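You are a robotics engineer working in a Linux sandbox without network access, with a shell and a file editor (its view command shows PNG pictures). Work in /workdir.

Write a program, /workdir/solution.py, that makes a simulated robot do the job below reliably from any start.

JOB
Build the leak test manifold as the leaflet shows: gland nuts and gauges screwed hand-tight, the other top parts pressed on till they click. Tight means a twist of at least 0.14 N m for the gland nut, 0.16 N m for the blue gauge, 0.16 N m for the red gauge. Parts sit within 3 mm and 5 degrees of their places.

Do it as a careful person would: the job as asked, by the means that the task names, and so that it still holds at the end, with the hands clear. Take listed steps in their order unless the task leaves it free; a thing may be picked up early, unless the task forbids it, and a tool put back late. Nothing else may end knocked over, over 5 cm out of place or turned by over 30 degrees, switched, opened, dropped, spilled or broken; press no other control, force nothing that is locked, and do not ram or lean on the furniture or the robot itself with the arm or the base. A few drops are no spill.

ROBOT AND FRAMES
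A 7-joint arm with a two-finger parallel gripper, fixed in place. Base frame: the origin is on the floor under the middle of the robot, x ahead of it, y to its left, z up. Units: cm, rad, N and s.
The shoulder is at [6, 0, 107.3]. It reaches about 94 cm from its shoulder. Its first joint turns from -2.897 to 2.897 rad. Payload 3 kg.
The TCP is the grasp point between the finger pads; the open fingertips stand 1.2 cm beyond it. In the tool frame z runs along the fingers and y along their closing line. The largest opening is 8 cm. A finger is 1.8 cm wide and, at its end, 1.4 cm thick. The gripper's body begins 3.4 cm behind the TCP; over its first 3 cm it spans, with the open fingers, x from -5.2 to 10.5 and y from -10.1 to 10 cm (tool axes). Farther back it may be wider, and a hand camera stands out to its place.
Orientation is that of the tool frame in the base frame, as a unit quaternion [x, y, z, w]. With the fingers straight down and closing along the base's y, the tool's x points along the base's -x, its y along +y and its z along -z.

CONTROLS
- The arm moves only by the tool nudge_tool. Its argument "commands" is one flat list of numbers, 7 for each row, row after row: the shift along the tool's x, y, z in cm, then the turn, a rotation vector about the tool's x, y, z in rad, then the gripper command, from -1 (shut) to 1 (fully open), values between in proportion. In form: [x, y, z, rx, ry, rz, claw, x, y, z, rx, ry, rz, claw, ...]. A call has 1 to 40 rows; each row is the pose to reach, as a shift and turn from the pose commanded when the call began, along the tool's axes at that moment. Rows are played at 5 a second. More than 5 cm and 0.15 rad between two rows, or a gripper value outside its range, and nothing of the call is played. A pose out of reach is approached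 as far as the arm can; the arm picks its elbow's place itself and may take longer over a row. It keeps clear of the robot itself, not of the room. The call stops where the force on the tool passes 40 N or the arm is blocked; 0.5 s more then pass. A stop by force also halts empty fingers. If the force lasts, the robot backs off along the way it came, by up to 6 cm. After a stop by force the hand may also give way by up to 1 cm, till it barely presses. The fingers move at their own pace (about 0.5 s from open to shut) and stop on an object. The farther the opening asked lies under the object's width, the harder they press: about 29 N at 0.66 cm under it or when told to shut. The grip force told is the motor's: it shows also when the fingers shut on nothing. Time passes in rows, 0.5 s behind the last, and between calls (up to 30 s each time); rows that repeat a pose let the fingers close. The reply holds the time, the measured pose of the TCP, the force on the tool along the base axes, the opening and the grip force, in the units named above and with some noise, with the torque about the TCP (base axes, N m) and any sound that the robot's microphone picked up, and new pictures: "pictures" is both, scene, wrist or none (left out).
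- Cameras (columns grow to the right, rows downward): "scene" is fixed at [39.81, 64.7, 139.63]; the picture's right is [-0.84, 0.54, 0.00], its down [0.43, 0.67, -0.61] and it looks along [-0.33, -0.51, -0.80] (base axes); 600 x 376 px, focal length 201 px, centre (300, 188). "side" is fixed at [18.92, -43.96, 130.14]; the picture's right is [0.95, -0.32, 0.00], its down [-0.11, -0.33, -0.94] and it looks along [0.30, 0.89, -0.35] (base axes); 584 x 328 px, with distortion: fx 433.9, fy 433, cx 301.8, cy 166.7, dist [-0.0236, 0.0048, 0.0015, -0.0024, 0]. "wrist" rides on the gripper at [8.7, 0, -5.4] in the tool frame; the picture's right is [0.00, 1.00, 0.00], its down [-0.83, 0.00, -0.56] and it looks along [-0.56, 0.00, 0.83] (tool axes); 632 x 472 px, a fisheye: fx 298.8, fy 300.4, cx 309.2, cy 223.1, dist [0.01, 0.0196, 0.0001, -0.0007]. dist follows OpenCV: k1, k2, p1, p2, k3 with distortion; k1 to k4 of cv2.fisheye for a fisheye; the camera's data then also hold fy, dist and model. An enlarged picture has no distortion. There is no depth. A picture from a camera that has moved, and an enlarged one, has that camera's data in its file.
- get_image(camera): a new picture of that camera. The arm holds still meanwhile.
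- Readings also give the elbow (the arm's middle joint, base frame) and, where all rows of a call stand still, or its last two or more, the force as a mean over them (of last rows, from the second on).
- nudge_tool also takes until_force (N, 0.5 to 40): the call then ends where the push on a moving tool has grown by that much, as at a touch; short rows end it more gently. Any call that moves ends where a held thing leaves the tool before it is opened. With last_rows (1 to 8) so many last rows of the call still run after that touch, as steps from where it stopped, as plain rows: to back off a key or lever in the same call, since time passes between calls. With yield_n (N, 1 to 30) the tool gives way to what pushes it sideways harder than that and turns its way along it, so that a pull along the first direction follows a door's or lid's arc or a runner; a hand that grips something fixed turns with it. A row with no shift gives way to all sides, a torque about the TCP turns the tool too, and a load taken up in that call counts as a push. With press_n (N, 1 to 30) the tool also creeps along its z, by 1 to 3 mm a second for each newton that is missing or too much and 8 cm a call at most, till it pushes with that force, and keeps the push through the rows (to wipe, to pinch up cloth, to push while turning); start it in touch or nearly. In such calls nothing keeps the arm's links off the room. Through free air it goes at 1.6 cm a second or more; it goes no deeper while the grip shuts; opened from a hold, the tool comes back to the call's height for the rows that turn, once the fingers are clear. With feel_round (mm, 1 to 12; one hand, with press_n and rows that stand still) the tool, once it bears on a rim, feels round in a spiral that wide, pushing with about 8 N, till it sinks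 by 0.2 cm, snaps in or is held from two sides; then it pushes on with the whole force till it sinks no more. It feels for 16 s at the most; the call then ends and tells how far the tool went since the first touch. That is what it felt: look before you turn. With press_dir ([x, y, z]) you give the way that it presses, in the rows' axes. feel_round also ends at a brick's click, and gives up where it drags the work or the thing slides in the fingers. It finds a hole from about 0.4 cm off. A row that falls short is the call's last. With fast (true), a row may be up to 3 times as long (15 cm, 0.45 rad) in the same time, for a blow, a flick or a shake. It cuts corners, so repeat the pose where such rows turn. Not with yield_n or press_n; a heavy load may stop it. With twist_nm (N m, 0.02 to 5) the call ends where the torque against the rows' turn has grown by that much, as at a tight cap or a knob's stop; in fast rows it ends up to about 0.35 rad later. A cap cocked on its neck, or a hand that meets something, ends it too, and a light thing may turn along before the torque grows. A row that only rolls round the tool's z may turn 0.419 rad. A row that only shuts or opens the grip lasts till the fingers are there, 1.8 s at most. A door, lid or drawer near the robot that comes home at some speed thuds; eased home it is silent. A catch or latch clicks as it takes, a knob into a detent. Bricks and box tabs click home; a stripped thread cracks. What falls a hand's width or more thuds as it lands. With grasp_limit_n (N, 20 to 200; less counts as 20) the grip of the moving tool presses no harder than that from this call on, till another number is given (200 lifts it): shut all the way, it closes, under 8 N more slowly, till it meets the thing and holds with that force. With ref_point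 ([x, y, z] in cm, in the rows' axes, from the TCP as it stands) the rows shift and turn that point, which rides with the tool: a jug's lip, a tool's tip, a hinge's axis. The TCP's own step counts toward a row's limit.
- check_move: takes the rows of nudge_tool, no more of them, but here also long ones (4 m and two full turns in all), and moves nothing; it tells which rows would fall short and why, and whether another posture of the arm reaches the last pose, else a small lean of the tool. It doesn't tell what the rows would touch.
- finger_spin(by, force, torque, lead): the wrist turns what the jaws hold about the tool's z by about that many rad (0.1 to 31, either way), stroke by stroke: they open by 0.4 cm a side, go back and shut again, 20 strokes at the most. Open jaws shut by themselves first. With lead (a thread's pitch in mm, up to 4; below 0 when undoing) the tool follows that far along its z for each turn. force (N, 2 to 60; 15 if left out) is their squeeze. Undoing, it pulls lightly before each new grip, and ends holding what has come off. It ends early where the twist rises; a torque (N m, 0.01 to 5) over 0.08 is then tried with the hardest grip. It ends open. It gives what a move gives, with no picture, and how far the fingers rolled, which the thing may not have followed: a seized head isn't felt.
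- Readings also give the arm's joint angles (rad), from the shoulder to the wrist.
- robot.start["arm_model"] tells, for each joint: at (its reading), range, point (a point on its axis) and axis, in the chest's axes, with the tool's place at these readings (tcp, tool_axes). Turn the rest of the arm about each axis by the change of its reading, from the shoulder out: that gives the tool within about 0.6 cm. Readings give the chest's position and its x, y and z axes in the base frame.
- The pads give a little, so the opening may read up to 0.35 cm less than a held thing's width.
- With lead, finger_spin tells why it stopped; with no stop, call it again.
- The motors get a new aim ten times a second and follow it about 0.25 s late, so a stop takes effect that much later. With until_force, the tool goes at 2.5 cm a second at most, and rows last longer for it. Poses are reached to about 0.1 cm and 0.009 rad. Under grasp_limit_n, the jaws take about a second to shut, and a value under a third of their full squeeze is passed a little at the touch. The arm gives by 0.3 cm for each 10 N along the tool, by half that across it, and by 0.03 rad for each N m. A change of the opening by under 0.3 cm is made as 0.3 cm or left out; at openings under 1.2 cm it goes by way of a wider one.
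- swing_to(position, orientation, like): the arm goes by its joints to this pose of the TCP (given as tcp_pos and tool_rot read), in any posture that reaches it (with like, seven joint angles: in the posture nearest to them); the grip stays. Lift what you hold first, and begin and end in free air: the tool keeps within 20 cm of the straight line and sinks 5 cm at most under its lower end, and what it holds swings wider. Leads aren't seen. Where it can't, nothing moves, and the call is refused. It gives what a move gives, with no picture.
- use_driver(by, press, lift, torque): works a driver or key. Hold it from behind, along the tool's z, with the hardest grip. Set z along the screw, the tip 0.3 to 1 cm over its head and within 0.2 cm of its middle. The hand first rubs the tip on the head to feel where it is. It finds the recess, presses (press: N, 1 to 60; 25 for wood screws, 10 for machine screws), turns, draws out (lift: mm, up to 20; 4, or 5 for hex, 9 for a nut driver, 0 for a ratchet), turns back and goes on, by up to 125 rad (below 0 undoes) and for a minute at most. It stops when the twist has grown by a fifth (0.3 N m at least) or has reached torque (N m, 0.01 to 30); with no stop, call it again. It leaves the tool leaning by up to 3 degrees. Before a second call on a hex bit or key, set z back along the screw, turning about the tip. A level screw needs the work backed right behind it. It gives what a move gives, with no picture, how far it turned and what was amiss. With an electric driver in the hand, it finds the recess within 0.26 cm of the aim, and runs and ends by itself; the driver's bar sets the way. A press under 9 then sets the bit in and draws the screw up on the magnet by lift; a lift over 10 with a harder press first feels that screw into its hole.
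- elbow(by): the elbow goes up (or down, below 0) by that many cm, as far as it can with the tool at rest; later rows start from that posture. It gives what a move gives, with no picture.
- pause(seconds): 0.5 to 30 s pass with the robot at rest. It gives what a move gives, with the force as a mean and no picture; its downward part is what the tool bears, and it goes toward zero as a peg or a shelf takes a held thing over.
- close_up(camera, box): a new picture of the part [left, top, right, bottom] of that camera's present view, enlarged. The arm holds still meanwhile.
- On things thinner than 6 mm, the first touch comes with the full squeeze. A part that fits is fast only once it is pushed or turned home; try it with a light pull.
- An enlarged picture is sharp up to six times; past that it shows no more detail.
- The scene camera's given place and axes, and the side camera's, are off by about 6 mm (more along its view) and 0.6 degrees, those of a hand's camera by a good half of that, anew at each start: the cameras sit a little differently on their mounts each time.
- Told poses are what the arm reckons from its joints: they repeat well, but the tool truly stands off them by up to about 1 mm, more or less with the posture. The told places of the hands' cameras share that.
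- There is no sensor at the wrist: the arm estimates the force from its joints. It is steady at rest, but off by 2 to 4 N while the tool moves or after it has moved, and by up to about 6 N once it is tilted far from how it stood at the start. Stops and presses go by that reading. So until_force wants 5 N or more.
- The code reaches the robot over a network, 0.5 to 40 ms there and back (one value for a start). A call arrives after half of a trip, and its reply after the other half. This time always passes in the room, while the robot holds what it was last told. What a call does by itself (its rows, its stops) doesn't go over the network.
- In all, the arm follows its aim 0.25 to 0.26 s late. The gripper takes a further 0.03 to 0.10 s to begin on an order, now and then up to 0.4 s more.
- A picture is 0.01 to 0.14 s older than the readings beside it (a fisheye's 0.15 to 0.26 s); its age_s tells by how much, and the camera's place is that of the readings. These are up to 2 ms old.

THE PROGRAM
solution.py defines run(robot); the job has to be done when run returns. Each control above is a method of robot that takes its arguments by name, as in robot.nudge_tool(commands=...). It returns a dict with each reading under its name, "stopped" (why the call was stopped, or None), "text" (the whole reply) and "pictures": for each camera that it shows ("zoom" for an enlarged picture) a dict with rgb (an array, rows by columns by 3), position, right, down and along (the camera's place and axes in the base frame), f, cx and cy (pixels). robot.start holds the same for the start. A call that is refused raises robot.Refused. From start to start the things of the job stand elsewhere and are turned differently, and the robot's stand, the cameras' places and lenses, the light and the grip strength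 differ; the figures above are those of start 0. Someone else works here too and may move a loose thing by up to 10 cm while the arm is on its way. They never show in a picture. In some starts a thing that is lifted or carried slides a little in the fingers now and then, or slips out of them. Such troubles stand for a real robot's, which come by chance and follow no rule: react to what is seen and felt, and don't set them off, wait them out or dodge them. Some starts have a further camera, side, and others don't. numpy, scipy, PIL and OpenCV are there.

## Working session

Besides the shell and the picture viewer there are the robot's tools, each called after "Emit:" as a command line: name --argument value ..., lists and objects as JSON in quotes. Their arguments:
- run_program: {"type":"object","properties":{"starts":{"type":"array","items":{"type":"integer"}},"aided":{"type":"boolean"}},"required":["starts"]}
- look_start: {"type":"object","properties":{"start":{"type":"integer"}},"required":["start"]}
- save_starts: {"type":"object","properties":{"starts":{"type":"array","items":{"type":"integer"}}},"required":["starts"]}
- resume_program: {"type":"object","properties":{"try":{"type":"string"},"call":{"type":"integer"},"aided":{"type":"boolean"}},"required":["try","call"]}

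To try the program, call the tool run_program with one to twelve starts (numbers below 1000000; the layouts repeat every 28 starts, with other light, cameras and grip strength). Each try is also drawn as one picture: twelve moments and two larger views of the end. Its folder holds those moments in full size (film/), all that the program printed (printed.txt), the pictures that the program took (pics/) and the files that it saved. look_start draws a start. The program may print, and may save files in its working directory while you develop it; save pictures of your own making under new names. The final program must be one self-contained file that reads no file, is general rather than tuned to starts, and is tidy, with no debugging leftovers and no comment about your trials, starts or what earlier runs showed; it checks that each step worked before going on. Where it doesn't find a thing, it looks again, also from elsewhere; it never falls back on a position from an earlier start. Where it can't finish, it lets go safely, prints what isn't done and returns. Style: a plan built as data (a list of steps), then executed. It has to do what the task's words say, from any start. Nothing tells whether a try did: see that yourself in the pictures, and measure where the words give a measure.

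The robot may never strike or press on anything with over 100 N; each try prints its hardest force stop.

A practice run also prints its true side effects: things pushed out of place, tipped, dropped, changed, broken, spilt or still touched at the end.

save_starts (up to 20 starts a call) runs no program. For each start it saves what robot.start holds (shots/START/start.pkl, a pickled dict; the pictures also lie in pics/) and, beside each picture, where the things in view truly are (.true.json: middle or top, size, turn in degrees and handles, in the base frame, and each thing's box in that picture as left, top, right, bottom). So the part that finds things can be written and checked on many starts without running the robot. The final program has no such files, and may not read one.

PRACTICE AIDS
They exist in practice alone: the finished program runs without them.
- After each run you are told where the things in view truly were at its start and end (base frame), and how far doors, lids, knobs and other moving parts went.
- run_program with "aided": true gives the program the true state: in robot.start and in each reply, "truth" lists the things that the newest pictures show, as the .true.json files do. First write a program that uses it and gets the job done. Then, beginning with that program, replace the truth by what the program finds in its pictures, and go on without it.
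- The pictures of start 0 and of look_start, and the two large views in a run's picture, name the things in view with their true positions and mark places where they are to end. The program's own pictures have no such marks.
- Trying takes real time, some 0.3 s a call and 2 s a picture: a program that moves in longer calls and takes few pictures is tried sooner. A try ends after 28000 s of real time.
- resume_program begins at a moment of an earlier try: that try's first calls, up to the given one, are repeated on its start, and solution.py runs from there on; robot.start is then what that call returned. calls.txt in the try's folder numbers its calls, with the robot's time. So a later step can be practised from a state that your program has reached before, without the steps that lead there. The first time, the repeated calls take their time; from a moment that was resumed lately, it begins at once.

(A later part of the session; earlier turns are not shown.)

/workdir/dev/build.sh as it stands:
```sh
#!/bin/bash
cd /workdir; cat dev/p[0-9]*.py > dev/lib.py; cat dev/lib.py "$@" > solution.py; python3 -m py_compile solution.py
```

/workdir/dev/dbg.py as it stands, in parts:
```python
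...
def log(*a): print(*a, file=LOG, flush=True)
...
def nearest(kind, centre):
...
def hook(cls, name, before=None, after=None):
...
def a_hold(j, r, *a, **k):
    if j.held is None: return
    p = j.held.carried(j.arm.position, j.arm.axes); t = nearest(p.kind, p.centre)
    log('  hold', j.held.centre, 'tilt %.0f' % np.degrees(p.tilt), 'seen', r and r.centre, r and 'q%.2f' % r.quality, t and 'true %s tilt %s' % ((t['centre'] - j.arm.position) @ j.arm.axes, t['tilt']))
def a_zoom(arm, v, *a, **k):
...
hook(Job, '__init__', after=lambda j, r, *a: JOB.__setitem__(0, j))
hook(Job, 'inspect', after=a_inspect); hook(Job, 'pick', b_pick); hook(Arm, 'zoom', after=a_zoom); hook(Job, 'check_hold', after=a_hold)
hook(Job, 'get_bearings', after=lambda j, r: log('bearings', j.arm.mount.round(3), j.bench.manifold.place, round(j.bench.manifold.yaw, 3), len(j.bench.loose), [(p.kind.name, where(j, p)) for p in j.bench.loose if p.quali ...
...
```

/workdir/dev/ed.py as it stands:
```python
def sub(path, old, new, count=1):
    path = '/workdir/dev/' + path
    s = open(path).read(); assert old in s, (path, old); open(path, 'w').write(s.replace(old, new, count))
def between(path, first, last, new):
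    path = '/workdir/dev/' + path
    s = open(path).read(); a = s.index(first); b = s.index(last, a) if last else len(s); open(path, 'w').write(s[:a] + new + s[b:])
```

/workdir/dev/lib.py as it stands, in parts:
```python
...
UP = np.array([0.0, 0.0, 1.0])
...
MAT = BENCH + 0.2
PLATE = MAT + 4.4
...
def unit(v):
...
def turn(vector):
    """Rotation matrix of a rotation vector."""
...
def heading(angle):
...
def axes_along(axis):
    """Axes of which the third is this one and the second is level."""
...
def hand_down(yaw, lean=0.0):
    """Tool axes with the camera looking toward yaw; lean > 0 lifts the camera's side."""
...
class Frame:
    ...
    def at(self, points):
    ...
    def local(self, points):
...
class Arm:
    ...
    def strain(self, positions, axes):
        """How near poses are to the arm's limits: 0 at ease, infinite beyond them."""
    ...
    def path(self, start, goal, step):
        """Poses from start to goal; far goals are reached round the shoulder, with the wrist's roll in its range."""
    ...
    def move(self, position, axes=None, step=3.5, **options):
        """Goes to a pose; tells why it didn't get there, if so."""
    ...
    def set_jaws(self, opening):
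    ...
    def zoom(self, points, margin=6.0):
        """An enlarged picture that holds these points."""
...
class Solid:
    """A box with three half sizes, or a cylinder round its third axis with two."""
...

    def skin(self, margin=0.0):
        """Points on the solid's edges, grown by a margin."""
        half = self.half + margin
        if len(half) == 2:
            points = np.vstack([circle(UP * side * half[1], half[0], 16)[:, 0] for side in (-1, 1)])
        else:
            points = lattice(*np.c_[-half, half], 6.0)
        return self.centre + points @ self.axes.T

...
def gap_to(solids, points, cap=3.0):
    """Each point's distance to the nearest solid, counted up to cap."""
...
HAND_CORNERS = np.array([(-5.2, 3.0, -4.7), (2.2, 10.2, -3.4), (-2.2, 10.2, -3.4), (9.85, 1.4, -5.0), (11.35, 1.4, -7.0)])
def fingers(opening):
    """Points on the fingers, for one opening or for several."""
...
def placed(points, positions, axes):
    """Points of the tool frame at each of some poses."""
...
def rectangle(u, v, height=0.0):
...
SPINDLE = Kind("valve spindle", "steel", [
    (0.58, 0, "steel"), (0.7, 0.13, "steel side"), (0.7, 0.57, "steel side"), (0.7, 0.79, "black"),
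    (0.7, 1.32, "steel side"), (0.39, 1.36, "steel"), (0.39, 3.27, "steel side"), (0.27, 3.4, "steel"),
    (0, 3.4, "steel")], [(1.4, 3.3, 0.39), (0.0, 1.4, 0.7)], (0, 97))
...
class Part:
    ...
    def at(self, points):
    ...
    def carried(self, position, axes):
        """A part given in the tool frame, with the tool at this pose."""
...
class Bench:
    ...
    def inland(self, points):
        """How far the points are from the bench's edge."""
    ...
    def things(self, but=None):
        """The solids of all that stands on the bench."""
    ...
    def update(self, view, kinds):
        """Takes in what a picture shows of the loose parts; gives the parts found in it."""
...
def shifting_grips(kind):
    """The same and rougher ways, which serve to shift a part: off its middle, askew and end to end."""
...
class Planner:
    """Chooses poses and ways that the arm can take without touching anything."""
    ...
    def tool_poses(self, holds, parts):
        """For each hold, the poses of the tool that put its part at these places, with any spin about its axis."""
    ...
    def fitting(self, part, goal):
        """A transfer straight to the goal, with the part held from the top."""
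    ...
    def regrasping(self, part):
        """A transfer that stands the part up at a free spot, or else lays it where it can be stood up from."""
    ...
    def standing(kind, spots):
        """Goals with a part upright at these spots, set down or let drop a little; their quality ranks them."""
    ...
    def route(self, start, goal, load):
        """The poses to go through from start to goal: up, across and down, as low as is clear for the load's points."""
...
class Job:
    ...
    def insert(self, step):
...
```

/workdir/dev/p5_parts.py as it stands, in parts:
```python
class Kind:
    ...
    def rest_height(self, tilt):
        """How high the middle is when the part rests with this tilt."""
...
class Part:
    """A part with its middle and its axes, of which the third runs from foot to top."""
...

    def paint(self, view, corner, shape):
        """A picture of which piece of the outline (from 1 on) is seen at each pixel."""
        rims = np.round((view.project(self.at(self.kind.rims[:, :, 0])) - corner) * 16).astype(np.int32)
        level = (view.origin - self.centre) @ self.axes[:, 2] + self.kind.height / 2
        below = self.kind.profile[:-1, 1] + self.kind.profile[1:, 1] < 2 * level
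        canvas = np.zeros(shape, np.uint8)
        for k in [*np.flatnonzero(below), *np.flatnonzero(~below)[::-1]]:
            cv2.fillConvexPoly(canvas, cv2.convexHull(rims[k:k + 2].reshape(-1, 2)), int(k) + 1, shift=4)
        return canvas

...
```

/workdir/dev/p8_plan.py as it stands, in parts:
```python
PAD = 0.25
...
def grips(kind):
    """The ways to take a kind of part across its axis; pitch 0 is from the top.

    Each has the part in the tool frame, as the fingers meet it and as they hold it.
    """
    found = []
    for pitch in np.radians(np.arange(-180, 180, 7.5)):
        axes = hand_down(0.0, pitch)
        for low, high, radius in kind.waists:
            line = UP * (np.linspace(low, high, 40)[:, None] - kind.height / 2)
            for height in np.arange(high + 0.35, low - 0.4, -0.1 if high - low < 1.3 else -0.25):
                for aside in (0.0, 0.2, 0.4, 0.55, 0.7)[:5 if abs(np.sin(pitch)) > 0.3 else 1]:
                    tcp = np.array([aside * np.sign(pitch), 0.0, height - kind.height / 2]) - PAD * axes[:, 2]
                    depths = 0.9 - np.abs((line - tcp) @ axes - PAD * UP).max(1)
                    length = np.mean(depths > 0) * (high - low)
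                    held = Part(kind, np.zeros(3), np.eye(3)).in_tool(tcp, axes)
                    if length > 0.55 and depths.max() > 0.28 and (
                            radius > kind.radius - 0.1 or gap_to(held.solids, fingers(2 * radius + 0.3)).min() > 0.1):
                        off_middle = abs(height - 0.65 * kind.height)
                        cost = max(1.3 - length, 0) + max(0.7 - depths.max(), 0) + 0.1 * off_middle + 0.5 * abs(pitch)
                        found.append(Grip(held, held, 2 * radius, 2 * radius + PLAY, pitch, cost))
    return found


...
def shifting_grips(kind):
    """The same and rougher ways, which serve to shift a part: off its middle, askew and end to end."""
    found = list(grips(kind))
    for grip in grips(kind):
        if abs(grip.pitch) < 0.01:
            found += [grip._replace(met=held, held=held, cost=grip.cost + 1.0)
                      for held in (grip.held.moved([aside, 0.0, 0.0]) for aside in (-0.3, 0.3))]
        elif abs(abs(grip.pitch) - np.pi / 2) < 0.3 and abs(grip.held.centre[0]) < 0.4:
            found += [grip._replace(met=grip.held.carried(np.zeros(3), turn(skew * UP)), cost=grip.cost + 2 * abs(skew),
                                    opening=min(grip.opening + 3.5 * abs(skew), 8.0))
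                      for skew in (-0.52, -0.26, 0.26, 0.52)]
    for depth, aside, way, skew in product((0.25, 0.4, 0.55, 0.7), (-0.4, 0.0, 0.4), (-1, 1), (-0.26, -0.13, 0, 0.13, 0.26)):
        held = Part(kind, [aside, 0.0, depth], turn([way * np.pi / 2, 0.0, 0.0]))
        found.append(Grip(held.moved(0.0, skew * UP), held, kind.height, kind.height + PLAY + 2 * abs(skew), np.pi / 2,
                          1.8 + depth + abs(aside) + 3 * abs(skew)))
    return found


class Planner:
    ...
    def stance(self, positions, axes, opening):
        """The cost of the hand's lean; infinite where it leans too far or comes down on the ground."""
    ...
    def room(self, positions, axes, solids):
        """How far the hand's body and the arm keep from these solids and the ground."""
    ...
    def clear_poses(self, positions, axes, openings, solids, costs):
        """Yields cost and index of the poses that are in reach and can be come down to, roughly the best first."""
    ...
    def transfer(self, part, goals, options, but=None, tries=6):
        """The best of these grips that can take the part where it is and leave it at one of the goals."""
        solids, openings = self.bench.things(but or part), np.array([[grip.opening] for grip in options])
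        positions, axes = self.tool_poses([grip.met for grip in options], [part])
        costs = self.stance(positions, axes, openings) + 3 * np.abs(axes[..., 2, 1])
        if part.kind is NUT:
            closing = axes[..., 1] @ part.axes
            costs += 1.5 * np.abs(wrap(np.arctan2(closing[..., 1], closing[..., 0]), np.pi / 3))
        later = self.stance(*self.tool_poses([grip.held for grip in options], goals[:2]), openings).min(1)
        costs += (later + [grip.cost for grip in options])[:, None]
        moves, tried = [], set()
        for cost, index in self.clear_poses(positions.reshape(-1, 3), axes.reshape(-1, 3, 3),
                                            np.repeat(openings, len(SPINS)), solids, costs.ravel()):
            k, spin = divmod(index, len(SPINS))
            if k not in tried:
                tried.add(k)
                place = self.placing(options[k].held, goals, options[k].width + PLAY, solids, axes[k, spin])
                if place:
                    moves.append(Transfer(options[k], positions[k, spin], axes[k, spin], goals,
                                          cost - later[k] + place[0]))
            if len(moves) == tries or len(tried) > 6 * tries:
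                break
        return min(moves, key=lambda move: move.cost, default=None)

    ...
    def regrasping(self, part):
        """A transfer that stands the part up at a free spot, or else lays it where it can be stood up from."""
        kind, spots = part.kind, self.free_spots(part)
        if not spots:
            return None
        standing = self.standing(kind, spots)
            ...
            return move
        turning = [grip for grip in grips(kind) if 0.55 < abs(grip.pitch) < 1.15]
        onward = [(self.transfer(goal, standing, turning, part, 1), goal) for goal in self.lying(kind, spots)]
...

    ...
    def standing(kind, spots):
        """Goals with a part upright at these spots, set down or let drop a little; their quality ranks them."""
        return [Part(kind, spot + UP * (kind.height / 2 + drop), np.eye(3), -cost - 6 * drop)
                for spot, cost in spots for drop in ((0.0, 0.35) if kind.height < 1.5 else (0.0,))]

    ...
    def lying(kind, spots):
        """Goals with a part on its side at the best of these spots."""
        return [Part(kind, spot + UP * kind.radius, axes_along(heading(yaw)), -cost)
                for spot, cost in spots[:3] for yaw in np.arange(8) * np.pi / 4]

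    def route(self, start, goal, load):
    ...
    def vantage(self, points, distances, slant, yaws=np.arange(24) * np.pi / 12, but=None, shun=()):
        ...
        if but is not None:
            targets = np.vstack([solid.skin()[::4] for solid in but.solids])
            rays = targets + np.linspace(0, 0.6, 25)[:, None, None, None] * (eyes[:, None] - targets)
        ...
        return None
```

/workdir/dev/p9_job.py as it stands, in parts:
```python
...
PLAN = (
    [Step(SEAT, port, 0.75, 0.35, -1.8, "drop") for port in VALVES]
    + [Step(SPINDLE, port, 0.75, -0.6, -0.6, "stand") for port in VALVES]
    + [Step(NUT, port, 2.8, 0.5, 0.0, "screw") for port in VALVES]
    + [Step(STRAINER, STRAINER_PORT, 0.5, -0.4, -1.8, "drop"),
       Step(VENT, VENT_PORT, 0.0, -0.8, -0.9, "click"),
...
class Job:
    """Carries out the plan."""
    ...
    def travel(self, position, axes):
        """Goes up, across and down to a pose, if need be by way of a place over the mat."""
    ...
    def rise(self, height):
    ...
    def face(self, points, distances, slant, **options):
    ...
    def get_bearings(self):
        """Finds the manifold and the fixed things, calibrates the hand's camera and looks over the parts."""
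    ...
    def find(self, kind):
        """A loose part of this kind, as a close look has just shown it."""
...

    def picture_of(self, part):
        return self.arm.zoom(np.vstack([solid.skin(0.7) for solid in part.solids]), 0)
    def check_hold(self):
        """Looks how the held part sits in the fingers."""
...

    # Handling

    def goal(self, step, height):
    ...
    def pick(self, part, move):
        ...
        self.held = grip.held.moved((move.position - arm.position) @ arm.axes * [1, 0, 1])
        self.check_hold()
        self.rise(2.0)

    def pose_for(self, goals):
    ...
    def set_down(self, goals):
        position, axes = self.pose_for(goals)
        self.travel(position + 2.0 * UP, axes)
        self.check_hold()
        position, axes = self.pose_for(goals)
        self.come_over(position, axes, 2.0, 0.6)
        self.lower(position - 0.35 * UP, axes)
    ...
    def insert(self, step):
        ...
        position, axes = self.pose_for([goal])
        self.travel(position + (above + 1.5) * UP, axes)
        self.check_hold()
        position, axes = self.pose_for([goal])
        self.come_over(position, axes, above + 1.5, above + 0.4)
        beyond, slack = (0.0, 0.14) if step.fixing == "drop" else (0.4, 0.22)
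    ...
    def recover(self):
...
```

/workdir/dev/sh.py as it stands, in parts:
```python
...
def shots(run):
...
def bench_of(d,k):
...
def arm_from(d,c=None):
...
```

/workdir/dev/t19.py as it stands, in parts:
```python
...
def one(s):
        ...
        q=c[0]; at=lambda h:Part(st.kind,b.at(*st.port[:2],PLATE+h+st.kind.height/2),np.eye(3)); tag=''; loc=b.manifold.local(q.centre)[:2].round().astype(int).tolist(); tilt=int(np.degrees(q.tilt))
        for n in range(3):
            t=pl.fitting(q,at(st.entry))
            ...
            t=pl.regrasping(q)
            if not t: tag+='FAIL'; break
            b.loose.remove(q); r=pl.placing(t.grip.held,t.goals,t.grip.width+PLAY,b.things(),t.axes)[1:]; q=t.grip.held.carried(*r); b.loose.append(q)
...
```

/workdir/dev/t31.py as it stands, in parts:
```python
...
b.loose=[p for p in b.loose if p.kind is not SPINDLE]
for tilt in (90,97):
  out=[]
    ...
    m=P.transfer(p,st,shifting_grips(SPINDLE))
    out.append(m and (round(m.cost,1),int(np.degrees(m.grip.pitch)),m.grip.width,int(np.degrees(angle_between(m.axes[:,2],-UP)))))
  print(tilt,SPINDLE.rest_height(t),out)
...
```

```bash
cd /workdir/dev && cat > /tmp/e.py <<'E'
import sys; sys.path.insert(0,'/workdir/dev')
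from ed import *
sub('p8_plan.py','for aside in (0.0, 0.2, 0.4, 0.55, 0.7)[:5 if abs(np.sin(pitch)) > 0.3 else 1]:','for aside in (0.0, 0.2, 0.4, 0.55, 0.7, 0.8, 0.9) if abs(np.sin(pitch)) > 0.3 else (0.0,):')
sub('p8_plan.py','depths.max() > 0.28','depths.max() > 0.25')
sub('p8_plan.py','for spot, cost in spots for drop in ((0.0, 0.35) if kind.height < 1.5 else (0.0,))]','for spot, cost in spots for drop in (0.0, 0.35)]')
sub('p8_plan.py','''        return [Part(kind, spot + UP * kind.radius, axes_along(heading(yaw)), -cost)
                for spot, cost in spots[:3] for yaw in np.arange(8) * np.pi / 4]
''','''        tilt = kind.tilts[np.abs(kind.tilts - np.pi / 2).argmin()]
        return [Part(kind, spot + UP * kind.rest_height(tilt), turn(yaw * UP) @ turn([0.0, tilt, 0.0]), -cost)
                for spot, cost in spots[:3] for yaw in np.arange(8) * np.pi / 4]

    def shoving(self, part):
        """Where the shut fingers start, how they are turned and how they go to push a part to a roomier place."""
        bench, skin = self.bench, part.skin()
        firm = bench.fixed + [solid for other in bench.fitted for solid in other.solids]
        shifts = [length * heading(k * np.pi / 12) for length in (3.0, 5.0, 8.0) for k in range(24)]
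        shifts.sort(key=lambda shift: 0.2 * np.linalg.norm(shift) - gap_to(bench.things(part), part.centre + shift, 6.0))
        for shift in shifts:
            steps = np.linspace(0.1, 1.0, 10)[:, None] * shift
            snag = min(gap_to(firm, skin).min(), 0.0) - gap_to(firm, skin + steps[:, None]).min()
            if snag > 0.15 or bench.inland(part.centre + shift) < 5.0:
                continue
            way = unit(shift)
            axes = np.array([turn(lean * heading(side)) @ hand_down(np.arctan2(way[1], way[0]) + k * np.pi / 4)
                             for lean in (0.0, 0.3, 0.6) for side in np.arange(8) * np.pi / 4 for k in range(8)])
            tips = placed(fingers(0.0), np.zeros((len(axes), 3)), axes)
            lift = max(skin[:, 2].min(), MAT) + 0.2 - tips[..., 2].min(1)
            back = (tips @ way).max(1, where=tips[..., 2] + lift[:, None] < skin[:, 2].max() + 0.5, initial=0.0)
            starts = part.centre - way * (back + ((part.centre - skin) @ way).max() + 0.4)[:, None]
            starts[:, 2] = lift
            for _, k in self.clear_poses(starts, axes, 0.0, bench.things(), self.stance(starts, axes, 0.0)):
                way_on = starts[k] + steps, np.tile(axes[k], (len(steps), 1, 1))
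                if (gap_to(firm, placed(fingers(0.0), *way_on)).min() > 0.1 and self.room(*way_on, firm).min() > 0.3
                        and np.isfinite(self.arm.strain(*way_on)).all()):
                    return starts[k], axes[k], shift
        return None
''')
sub('p5_parts.py','''    def paint(self, view''','''    def skin(self, margin=0.0):
        return np.vstack([solid.skin(margin) for solid in self.solids])

    def paint(self, view''')
sub('p8_plan.py','targets = np.vstack([solid.skin()[::4] for solid in but.solids])','targets = but.skin()[::4]')
E
python /tmp/e.py && ./build.sh && python t31.py | head -20 && sed -i "s/if not t: tag+='FAIL'; break/if not t:\n                sh=pl.shoving(q)\n                if not sh: tag+='FAIL'; break\n                tag+='PUSH%s'%(sh[2]@b.manifold.axes)[:2].round(); b.loose.remove(q); q=q.moved(sh[2]); b.loose.append(q); continue/; s/range(3)/range(4)/" t19.py && time python t19.py 2>&1 | cut -c1-520
```

```text
90 0.7000000000000001 [None, None, None, (np.float64(4.1), 59, 0.78, 30), (np.float64(3.9), 59, 0.78, 29), None, (np.float64(3.8), 59, 0.78, 30), (np.float64(4.4), 59, 0.78, 30)]
97 0.6484719556549694 [None, None, None, None, None, None, None, None]
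[3908, 2788, 1786, 2452, 2924, 1786, 2428, 2428, 3798, 3798, 3542, 3542, 3542]
0 8s vent[18, 2]/90 L*(-75,18,c7.1)S(59,29,c3.2); coup[-22, 6]/90 L*(90,30,c6.1)S(59,30,c2.4); coup[-5, 8]/89 PUSH[3. 0.]L*(105,18,c7.8)S(59,30,c2.4); hand[4, 7]/0 S(14,14,c1.7)
1 8s vent[16, -11]/89 L(-90,0,c5.0)S(59,30,c3.2); coup[2, -9]/90 L*(90,0,c6.3)S(59,30,c2.3); coup[-8, -16]/90 L(-75,15,c4.0)S(59,30,c2.8); hand[4, 8]/0 S(14,14,c1.4); hand[-5, 8]/0 S(7,7,c1.8)
2 3s vent[18, 4]/90 L(-90,0,c7.3)S(59,29,c3.3); gaug[26, -21]/1 S(29,29,c1.1); coup[-18, -16]/87 S(-45,42,c3.2); coup[-20, -6]/89 L(90,0,c3.8)S(59,29,c2.3)
4 5s nut[-24, -6]/0 S(-7,7,c1.1); vent[6, -15]/92 S(59,32,c5.0); coup[-27, 2]/91 L(127,36,c6.9)S(59,29,c3.3); coup[-9, -14]/89 L(-82,6,c4.0)S(59,30,c2.6); hand[-7, 8]/0 FAIL
5 4s spin[34, -8]/96 PUSH[ 2. -2.]PUSH[-0.  3.]PUSH[-0.  3.]PUSH[-0.  3.]LOOP; vent[-3, -21]/88 S(59,28,c3.7); coup[-18, -14]/92 S(59,32,c4.2); coup[-29, 0]/91 L*(90,30,c5.6)S(59,30,c2.6); hand[-10, -9]/0 S(7,7,c1.0)
6 5s seat[-27, -8]/0 S(14,14,c1.3); vent[10, -7]/91 L*(90,1,c8.9)S(59,30,c3.2); ring[-21, 2]/0 S(22,22,c2.0); gaug[17, 3]/46 S(-22,23,c1.8); coup[-1, 8]/87 L(82,5,c5.0)S(59,29,c2.9); coup[-27, 2]/90 L(127,37,c5.0)S(59,30,c2.5)
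7 5s vent[16, -4]/91 L*(90,1,c7.7)S(59,30,c3.2); NO red gauge; coup[-7, -8]/90 L*(75,18,c6.6)S(59,30,c2.3); coup[0, 8]/92 L*(90,2,c6.9)S(59,30,c2.2)
8 6s spin[34, -7]/99 PUSH[-1.  3.]PUSH[0. 3.]PUSH[0. 3.]PUSH[1. 3.]LOOP; nut[-25, -3]/0 S(22,22,c1.7); vent[-1, 8]/88 L(90,1,c7.2)S(59,29,c3.7); ring[-28, -11]/0 S(-14,14,c1.2); gaug[22, 12]/89 L(-90,0,c3.7)S(52,37,c2.5); gaug[19, 3]/46 S(-37,8,c2.8); coup[-12, -23]/89 S(59,29,c2.5); coup[1, -11]/90 S(59,30,c3.5)
9 6s vent[1, 9]/89 L(-90,0,c6.5)S(59,29,c3.7); gaug[32, 3]/90 L(-82,7,c3.4)S(52,37,c2.4); coup[-19, -4]/90 L(90,10,c6.4)S(59,30,c2.4); coup[-7, -15]/89 S(59,29,c3.2)
11 4s seat[22, -20]/0 S(-14,14,c1.4); nut[-30, -19]/7 S(22,15,c1.5); vent[26, -17]/87 L(112,25,c6.0)S(59,29,c3.1); coup[-20, -22]/91 S(59,31,c2.8); coup[-19, -15]/90 S(59,30,c2.4); hand[-12, 7]/0 S(14,14,c1.7)
12 7s nut[-22, 7]/0 S(29,29,c2.9); vent[13, -7]/89 PUSH[ 3. -0.]L*(97,9,c8.4)S(59,30,c3.4); coup[-21, -18]/89 S(59,29,c2.7); coup[-23, 0]/90 L(112,22,c5.5)S(59,30,c2.3)
14 3s vent[19, -21]/89 S(59,29,c5.6); gaug[28, 12]/90 L(-90,0,c3.4)S(-37,52,c2.0); coup[-20, -20]/90 S(59,30,c3.8); coup[-28, -18]/91 S(59,31,c3.1)
17 8s stra[-21, -1]/179 L(-119,59,c11.0)S(59,29,c5.8); vent[-6, -17]/88 S(59,28,c3.8); gaug[32, 3]/89 L(-105,15,c3.8)S(52,37,c2.3); coup[2, -15]/87 L(-75,12,c3.8)S(59,30,c2.5); coup[-21, -10]/89 L(-75,14,c3.1)S(59,29,c2.2); hand[0, 8]/0 S(7,7,c1.9)
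18 3s vent[18, -13]/90 L(-90,0,c6.3)S(59,29,c3.8); coup[-5, 8]/87 L*(97,13,c7.0)S(59,30,c2.6); coup[-25, 4]/90 S(59,30,c2.9)
20 3s seat[-21, 6]/0 S(14,14,c1.8); spin[-25, 0]/3 S(-22,22,c0.7); NO gland nut; vent[32, 5]/91 L*(97,7,c7.6)S(59,30,c3.1); coup[-11, -23]/83 S(59,23,c1.8); coup[-21, -6]/92 L(-97,5,c4.0)S(59,29,c2.3)
22 3s spin[14, 7]/0 S(-14,14,c2.9); vent[12, -18]/85 S(59,25,c2.6); gaug[23, -15]/0 S(14,14,c0.5); gaug[19, 5]/46 S(-22,23,c3.8); coup[-3, -16]/92 S(59,32,c4.7); coup[-23, -1]/90 L(-75,15,c3.2)S(59,30,c2.2); hand[-2, -8]/0 S(14,14,c2.2)
26 3s spin[16, 5]/0 S(-14,14,c1.9); vent[1, -15]/86 L(82,4,c6.2)S(59,30,c2.9); gaug[26, 9]/0 S(45,45,c3.7); coup[-14, -11]/89 S(59,29,c3.1); coup[-7, -19]/90 S(59,32,c4.4)
real	0m45.042s
user	1m24.631s
sys	0m1.149s
```

```bash
cd /workdir/dev && cat > /tmp/e.py <<'E'
import sys; sys.path.insert(0,'/workdir/dev')
from ed import *
sub('p8_plan.py','''    for depth, aside, way, skew in product(''','''        elif 0.9 < grip.pitch < 1.1 and kind.radius < 1.0:
            found += [grip._replace(met=grip.held.carried(PAD * (UP - tip[:, 2]), tip), cost=grip.cost + 0.5)
                      for tip in (turn([0.0, 0.06, 0.0]), turn([0.0, 0.12, 0.0]))]
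    for depth, aside, way, skew in product(''')
E
python /tmp/e.py && ./build.sh && sed -i 's/for tilt in (90,97)/for tilt in (90,94,97,99)/; /^for g in grips/,$d; s/round(m.cost,1),/float(round(m.cost,1)),m.grip.met.centre,/' t31.py && python t31.py | head -20; python t19.py 5 8
```

```text
90 0.7000000000000001 [None, None, None, (4.1, array([-0.69,  0.  ,  1.46]), 59, 0.78, 30), (3.9, array([-0.69,  0.  ,  1.46]), 59, 0.78, 29), None, (3.8, array([-0.69,  0.  ,  1.46]), 59, 0.78, 30), (4.4, array([-0.91,  0.  ,  1.58]), 59, 0.78, 30)]
94 0.6717873751591092 [None, None, None, None, None, None, None, None]
97 0.6484719556549694 [None, None, None, None, None, None, None, None]
99 0.6319367417013086 [None, None, None, None, None, None, None, None]
[3908, 2788, 1786, 2452, 2924, 1786, 2428, 2428, 3798, 3798, 3542, 3542, 3542]
5 3s spin[34, -8]/96 PUSH[ 2. -2.]PUSH[-0.  3.]PUSH[-0.  3.]PUSH[-0.  3.]LOOP; vent[-3, -21]/88 S(59,28,c3.7); coup[-18, -14]/92 S(59,32,c4.2); coup[-29, 0]/91 L*(90,30,c5.6)S(59,30,c2.6); hand[-10, -9]/0 S(7,7,c1.0)
8 5s spin[34, -7]/99 PUSH[-1.  3.]PUSH[0. 3.]PUSH[0. 3.]PUSH[1. 3.]LOOP; nut[-25, -3]/0 S(22,22,c1.7); vent[-1, 8]/88 L(90,1,c7.2)S(59,29,c3.7); ring[-28, -11]/0 S(-14,14,c1.2); gaug[22, 12]/89 L(-90,0,c3.7)S(52,37,c2.5); gaug[19, 3]/46 S(-37,8,c2.8); coup[-12, -23]/89 S(59,29,c2.5); coup[1, -11]/90 S(59,30,c3.5)
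```

```bash
cd /workdir/dev && cat > t32.py <<'E'
from sh import *
d=shots('024_start5'); b,c=bench_of(d,5); a=arm_from(d,c); P=Planner(a,b)
t=np.radians(97); ly=Part(SPINDLE,b.at(4,-16.7)+UP*SPINDLE.rest_height(t),turn([0,t,0])); st=P.standing(SPINDLE,[(b.at(4,-16.7),0)])
for g in shifting_grips(SPINDLE):
    if .9<g.pitch<1.2 and g.width<1:
        pos,ax=P.tool_poses([g.met],[ly]); pos,ax=pos[0],ax[0]; k=np.abs(ax[:,2,1]).argsort()[:2]; k=k[ax[k,2,2].argmin()]
        tips=(pos[k]+fingers(2.)@ax[k].T)[:,2].min()-MAT; body=(pos[k]+HAND_CORNERS@ax[k].T)[:,2].min()-MAT
        v=P.stance(*P.tool_poses([g.held],st),g.opening).min()
        if tips>-.05 and np.isfinite(v): print(int(np.degrees(g.pitch)),g.held.centre,g.met.centre,round(g.cost,2),'lean',round(np.degrees(np.arccos(-ax[k,2,2]))),round(tips,2),round(body,2),round(v,2))
E
python t32.py | head -30
```

```text
52 [-0.66  0.    1.77] [-0.66  0.    1.77] 1.61 lean 44 -0.04 -1.89 0.5
52 [-0.47  0.    1.62] [-0.47  0.    1.62] 1.34 lean 44 -0.01 -1.86 0.5
52 [-0.4   0.    1.69] [-0.4   0.    1.69] 1.56 lean 44 0.09 -1.76 0.5
52 [-0.27  0.    1.46] [-0.27  0.    1.46] 1.23 lean 44 0.02 -1.83 0.5
52 [-0.21  0.    1.54] [-0.21  0.    1.54] 1.53 lean 44 0.12 -1.73 0.5
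52 [-0.07  0.    1.31] [-0.07  0.    1.31] 1.21 lean 44 0.05 -1.8 0.5
52 [-0.01  0.    1.39] [-0.01  0.    1.39] 1.51 lean 44 0.15 -1.7 0.5
59 [-0.86  0.    1.67] [-0.86  0.    1.67] 1.77 lean 37 -0.03 -0.47 0.66
59 [-0.64  0.    1.54] [-0.64  0.    1.54] 1.48 lean 37 -0.0 -0.44 0.66
52 [-0.66  0.    1.77] [-0.57  0.    1.8 ] 2.11 lean 48 -0.04 -2.53 0.5
52 [-0.66  0.    1.77] [-0.48  0.    1.84] 2.11 lean 51 -0.03 -3.15 0.5
52 [-0.47  0.    1.62] [-0.38  0.    1.64] 1.84 lean 48 -0.01 -2.5 0.5
52 [-0.47  0.    1.62] [-0.3   0.    1.66] 1.84 lean 51 0.0 -3.12 0.5
52 [-0.4   0.    1.69] [-0.32  0.    1.72] 2.06 lean 48 0.09 -2.4 0.5
52 [-0.4   0.    1.69] [-0.23  0.    1.73] 2.06 lean 51 0.1 -3.02 0.5
52 [-0.27  0.    1.46] [-0.19  0.    1.48] 1.73 lean 48 0.02 -2.47 0.5
52 [-0.27  0.    1.46] [-0.12  0.    1.49] 1.73 lean 51 0.03 -3.09 0.5
52 [-0.21  0.    1.54] [-0.13  0.    1.55] 2.03 lean 48 0.12 -2.37 0.5
52 [-0.21  0.    1.54] [-0.05  0.    1.56] 2.03 lean 51 0.13 -2.99 0.5
52 [-0.07  0.    1.31] [-0.    0.    1.31] 1.71 lean 48 0.05 -2.44 0.5
52 [-0.07  0.    1.31] [0.06 0.   1.31] 1.71 lean 51 0.06 -3.06 0.5
52 [-0.01  0.    1.39] [0.06 0.   1.39] 2.01 lean 48 0.15 -2.34 0.5
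52 [-0.01  0.    1.39] [0.13 0.   1.38] 2.01 lean 51 0.16 -2.96 0.5
59 [-0.86  0.    1.67] [-0.77  0.    1.72] 2.27 lean 40 -0.04 -1.13 0.66
59 [-0.86  0.    1.67] [-0.68  0.    1.76] 2.27 lean 44 -0.04 -1.78 0.66
59 [-0.64  0.    1.54] [-0.56  0.    1.58] 1.98 lean 40 -0.01 -1.1 0.66
59 [-0.64  0.    1.54] [-0.48  0.    1.61] 1.98 lean 44 -0.01 -1.75 0.66
```

```bash
cd /workdir/dev && cat > /tmp/e.py <<'E'
import sys; sys.path.insert(0,'/workdir/dev')
from ed import *
sub('p8_plan.py','(turn([0.0, 0.06, 0.0]), turn([0.0, 0.12, 0.0]))','(turn([0.0, -0.08, 0.0]), turn([0.0, -0.16, 0.0]))')
sub('p8_plan.py','for aside in (0.0, 0.2, 0.4, 0.55, 0.7, 0.8, 0.9) if','for aside in (0.0, 0.2, 0.4, 0.55, 0.7) if')
sub('p8_plan.py','depths.max() > 0.25','depths.max() > 0.28')
sub('p8_plan.py','''-cost - 6 * drop)
                for spot, cost in spots for drop in (0.0, 0.35)]''','''-cost - fine)
                for spot, cost in spots for drop, fine in ((0.0, 0.0), (0.35, 2.0), (0.7, 3.0), (1.1, 4.0))]''')
sub('p8_plan.py','goals[:2]','goals[:4]')
E
python /tmp/e.py && ./build.sh && sed -i 's/m.grip.met.centre,/float(round(P.placing(m.grip.held,m.goals,m.grip.width+PLAY,b.things(),m.axes)[1][2]-MAT,2)),/' t31.py && python t31.py | head -20; time python t19.py 5 8 0 6 12 17
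```

```text
90 0.7000000000000001 [None, (6.4, 1.75, 52, 1.4, 28), (4.5, 3.03, 59, 0.78, 20), (3.6, 3.05, 52, 0.78, 28), (3.4, 3.05, 52, 0.78, 28), (4.1, 3.03, 59, 0.78, 20), (3.2, 3.05, 52, 0.78, 28), (6.4, 1.75, 52, 1.4, 28)]
94 0.6717873751591092 [None, (7.4, 1.75, 52, 1.4, 32), (9.5, 2.47, 59, 1.4, 24), (7.9, 1.75, 52, 1.4, 32), (7.7, 1.75, 52, 1.4, 32), (9.3, 2.47, 59, 1.4, 24), (7.6, 1.75, 52, 1.4, 32), (7.3, 1.75, 52, 1.4, 32)]
97 0.6484719556549694 [None, (8.6, 2.47, 59, 1.4, 27), (9.9, 2.47, 59, 1.4, 27), (9.0, 2.47, 59, 1.4, 27), (8.9, 2.47, 59, 1.4, 27), None, (8.8, 2.47, 59, 1.4, 27), (8.6, 2.47, 59, 1.4, 27)]
99 0.6319367417013086 [None, (8.9, 2.47, 59, 1.4, 29), None, (9.4, 2.47, 59, 1.4, 29), (9.3, 2.47, 59, 1.4, 29), None, (9.1, 2.47, 59, 1.4, 29), (8.9, 2.47, 59, 1.4, 29)]
[3444, 2422, 1568, 2130, 2534, 1568, 2108, 2108, 3284, 3284, 3136, 3136, 3136]
5 6s spin[34, -8]/96 PUSH[ 2. -2.]PUSH[-0.  3.]PUSH[-0.  3.]PUSH[-0.  3.]LOOP; vent[-3, -21]/88 S*(59,19,c3.1); coup[-18, -14]/92 L(-82,10,c3.6)S(59,29,c2.4); coup[-29, 0]/91 L*(90,30,c5.6)S(59,30,c2.6); hand[-10, -9]/0 S(7,7,c1.1)
8 8s spin[34, -7]/99 PUSH[-1.  3.]PUSH[0. 3.]PUSH[0. 3.]PUSH[1. 3.]LOOP; nut[-25, -3]/0 S(22,22,c1.7); vent[-1, 8]/88 L(90,1,c7.2)S(59,29,c3.7); ring[-28, -11]/0 S(-14,14,c1.2); gaug[22, 12]/89 L(-90,0,c3.8)S(52,37,c2.6); gaug[19, 3]/46 S(-37,8,c2.8); coup[-12, -23]/89 L(-75,14,c3.9)S(59,29,c2.5); coup[1, -11]/90 S(59,30,c3.5)
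0 8s vent[18, 2]/90 L*(82,9,c7.6)S(59,30,c3.4); coup[-22, 6]/90 L*(90,30,c6.0)S(59,30,c2.4); coup[-5, 8]/89 PUSH[3. 0.]L*(105,18,c7.8)S(59,30,c2.4); hand[4, 7]/0 S(14,14,c1.7)
6 5s seat[-27, -8]/0 S(14,14,c1.3); vent[10, -7]/91 L*(90,1,c9.1)S*(59,20,c3.6); ring[-21, 2]/0 S(22,22,c2.0); gaug[17, 3]/46 S(-22,23,c1.8); coup[-1, 8]/87 L(82,5,c5.0)S(59,29,c2.9); coup[-27, 2]/90 L(127,37,c5.0)S(59,30,c2.4)
12 7s nut[-22, 7]/0 S(29,29,c2.9); vent[13, -7]/89 PUSH[ 3. -0.]L*(97,9,c8.6)S*(59,20,c3.5); coup[-21, -18]/89 S(59,29,c2.7); coup[-23, 0]/90 L(112,22,c5.5)S(59,30,c2.3)
17 9s stra[-21, -1]/179 L(-119,59,c12.0)S*(59,20,c6.4); vent[-6, -17]/88 S*(59,19,c3.3); gaug[32, 3]/89 L(-105,15,c3.9)S(59,29,c1.9); coup[2, -15]/87 L(-75,12,c3.8)S(59,30,c2.5); coup[-21, -10]/89 L(-75,14,c3.1)S(59,29,c2.2); hand[0, 8]/0 S(7,7,c1.9)
real	0m24.607s
user	0m43.197s
sys	0m1.061s
```

```bash
cd /workdir/dev && cat > /tmp/e.py <<'E'
import sys; sys.path.insert(0,'/workdir/dev')
from ed import *
sub('p8_plan.py','elif 0.9 < grip.pitch < 1.1 and kind.radius < 1.0:','elif 0.9 < grip.pitch < 1.1 and kind is SPINDLE:')
sub('p8_plan.py','turning = [grip for grip in grips(kind) if 0.55','turning = [grip for grip in shifting_grips(kind) if 0.55')
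E
python /tmp/e.py && ./build.sh && time python t19.py 5 8
```

```text
[3444, 2422, 1568, 2130, 2534, 1568, 2108, 2108, 3284, 3284, 3136, 3136, 3136]
5 6s spin[34, -8]/96 L(-97,0,c11.0)S*(59,27,c8.6); vent[-3, -21]/88 S(59,28,c3.7); coup[-18, -14]/92 L(-82,10,c3.6)S(59,29,c2.4); coup[-29, 0]/91 L*(90,30,c5.6)S(59,30,c2.6); hand[-10, -9]/0 S(7,7,c1.1)
8 8s spin[34, -7]/99 L(-90,9,c10.9)S*(59,27,c9.3); nut[-25, -3]/0 S(22,22,c1.7); vent[-1, 8]/88 L(90,1,c7.2)S(59,29,c3.7); ring[-28, -11]/0 S(-14,14,c1.2); gaug[22, 12]/89 L(-90,0,c3.8)S(52,37,c2.6); gaug[19, 3]/46 S(-37,8,c2.8); coup[-12, -23]/89 L(-75,14,c3.9)S(59,29,c2.5); coup[1, -11]/90 S(59,30,c3.5)
real	0m9.737s
user	0m14.978s
sys	0m0.587s
```

```bash
cd /workdir/dev && cat > /tmp/e.py <<'E'
import sys; sys.path.insert(0,'/workdir/dev')
from ed import *
between('p9_job.py','    def picture_of(self, part):','    # Handling','')
sub('p9_job.py','''        self.check_hold()
        self.rise(2.0)''','''        self.rise(2.0)''')
sub('p9_job.py','''        self.travel(position + 2.0 * UP, axes)
        self.check_hold()
        position, axes = self.pose_for(goals)
''','')
sub('p9_job.py','''        self.travel(position + (above + 1.5) * UP, axes)
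        self.check_hold()
        position, axes = self.pose_for([goal])
''','')
sub('dbg.py',"; hook(Job, 'check_hold', after=a_hold)","; hook(Job, 'pick', after=lambda j, r, *a: a_hold(j, None)); hook(Job, 'let_go', lambda j: a_hold(j, None))")
sub('dbg.py',"'seen', r and r.centre, r and 'q%.2f' % r.quality, ","")
E
python /tmp/e.py; grep -n "truth" dbg.py | cut -c1-120; cat > e3.py <<'E'
def _run(robot):
    j = Job(robot); j.get_bearings(); rng = np.random.default_rng(int(abs(j.bench.manifold.place[0]) * 100)); b, arm = j.bench, j.arm
    for n, k in enumerate([0, 3, 1, 4, 2, 5, 9, 6, 11, 17]):
        step = PLAN[k]; STEP[0] = k; log('==', n, step.kind.name)
        try:
            for _ in range(4):
                part = j.find(step.kind); direct = j.planner.fitting(part, j.goal(step, step.mouth + 3)); move = direct or j.planner.regrasping(part)
                j.pick(part, move)
                if direct: break
                j.set_down(move.goals)
            mode = ['port', 'plain', 'tilted', 'tilted', 'edge'][rng.integers(5)]
            if mode == 'port': uv = step.port[:2] + rng.uniform(.15, .7) * heading(rng.uniform(0, 7))[:2]; h = step.mouth + rng.uniform(.4, 1.5)
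            elif mode == 'edge': uv = rng.choice([-1, 1], 2) * [13.0, rng.uniform(0, 4)]; h = rng.uniform(2, 4)
            else: uv = rng.uniform([-12, -4], [12, 4]); h = rng.uniform(2.0, 4)
            g = Part(step.kind, b.at(*uv, PLATE + h + step.kind.height / 2), np.eye(3))
            if mode == 'port': p, r = j.pose_for([g])
            else:
                for _ in range(50):
                    r = hand_down(rng.uniform(0, 7), .8 if mode == 'tilted' else 0); p = g.centre - r @ j.held.centre + UP * (mode == 'tilted')
                    if arm.strain(p, r) < 1 and j.planner.route((arm.position, arm.axes), (p, r), fingers(2.)): break
            j.travel(p + 1.5 * UP, r); arm.move(p, r, until_force=8); j.held = None; arm.set_jaws(j.width + 1.2); j.rise(4); arm.set_jaws(0.)
            area = b.at(*uv, PLATE) + rectangle(7, 7); j.face(area, (24, 28, 33), 0.0); arm.zoom(area); SHOTS[-1].update(tag='wide', kind=step.kind.name, mode=mode, uv=uv)
            t = nearest(step.kind, g.centre); log('  dropped', mode, np.array(uv), round(h, 1), t and (b.manifold.local(np.array(t['centre'])), t['tilt']))
            c = np.array(t['centre']) if t else g.centre
            for slant in (0, .4):
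                area = c + rectangle(4.5, 4.5); j.face(area, (17, 21, 26), slant); arm.zoom(area); SHOTS[-1].update(tag='close', kind=step.kind.name, mode=mode, uv=uv)
            if c[2] > PLATE: b.fixed.append(Solid(c, np.eye(3), (step.kind.size, 1.0)))
        except Setback as e: j.recover()
        except Failure as e: log('FAIL', e)
E
./build.sh dev/dbg.py dev/e3.py
```

```text
8:STD = {'stopped','text','clock','tcp_pos','tool_rot','ft_force','ft_torque','width','grip_force','joint angles','elbow
16:            if s.get('truth') is not None: TRUTH[0] = s['truth']
45:    SHOTS.append(dict(pic=v.picture, mount=arm.mount, truth=TRUTH[0], tcp=(arm.position, arm.axes), width=arm.state['
```

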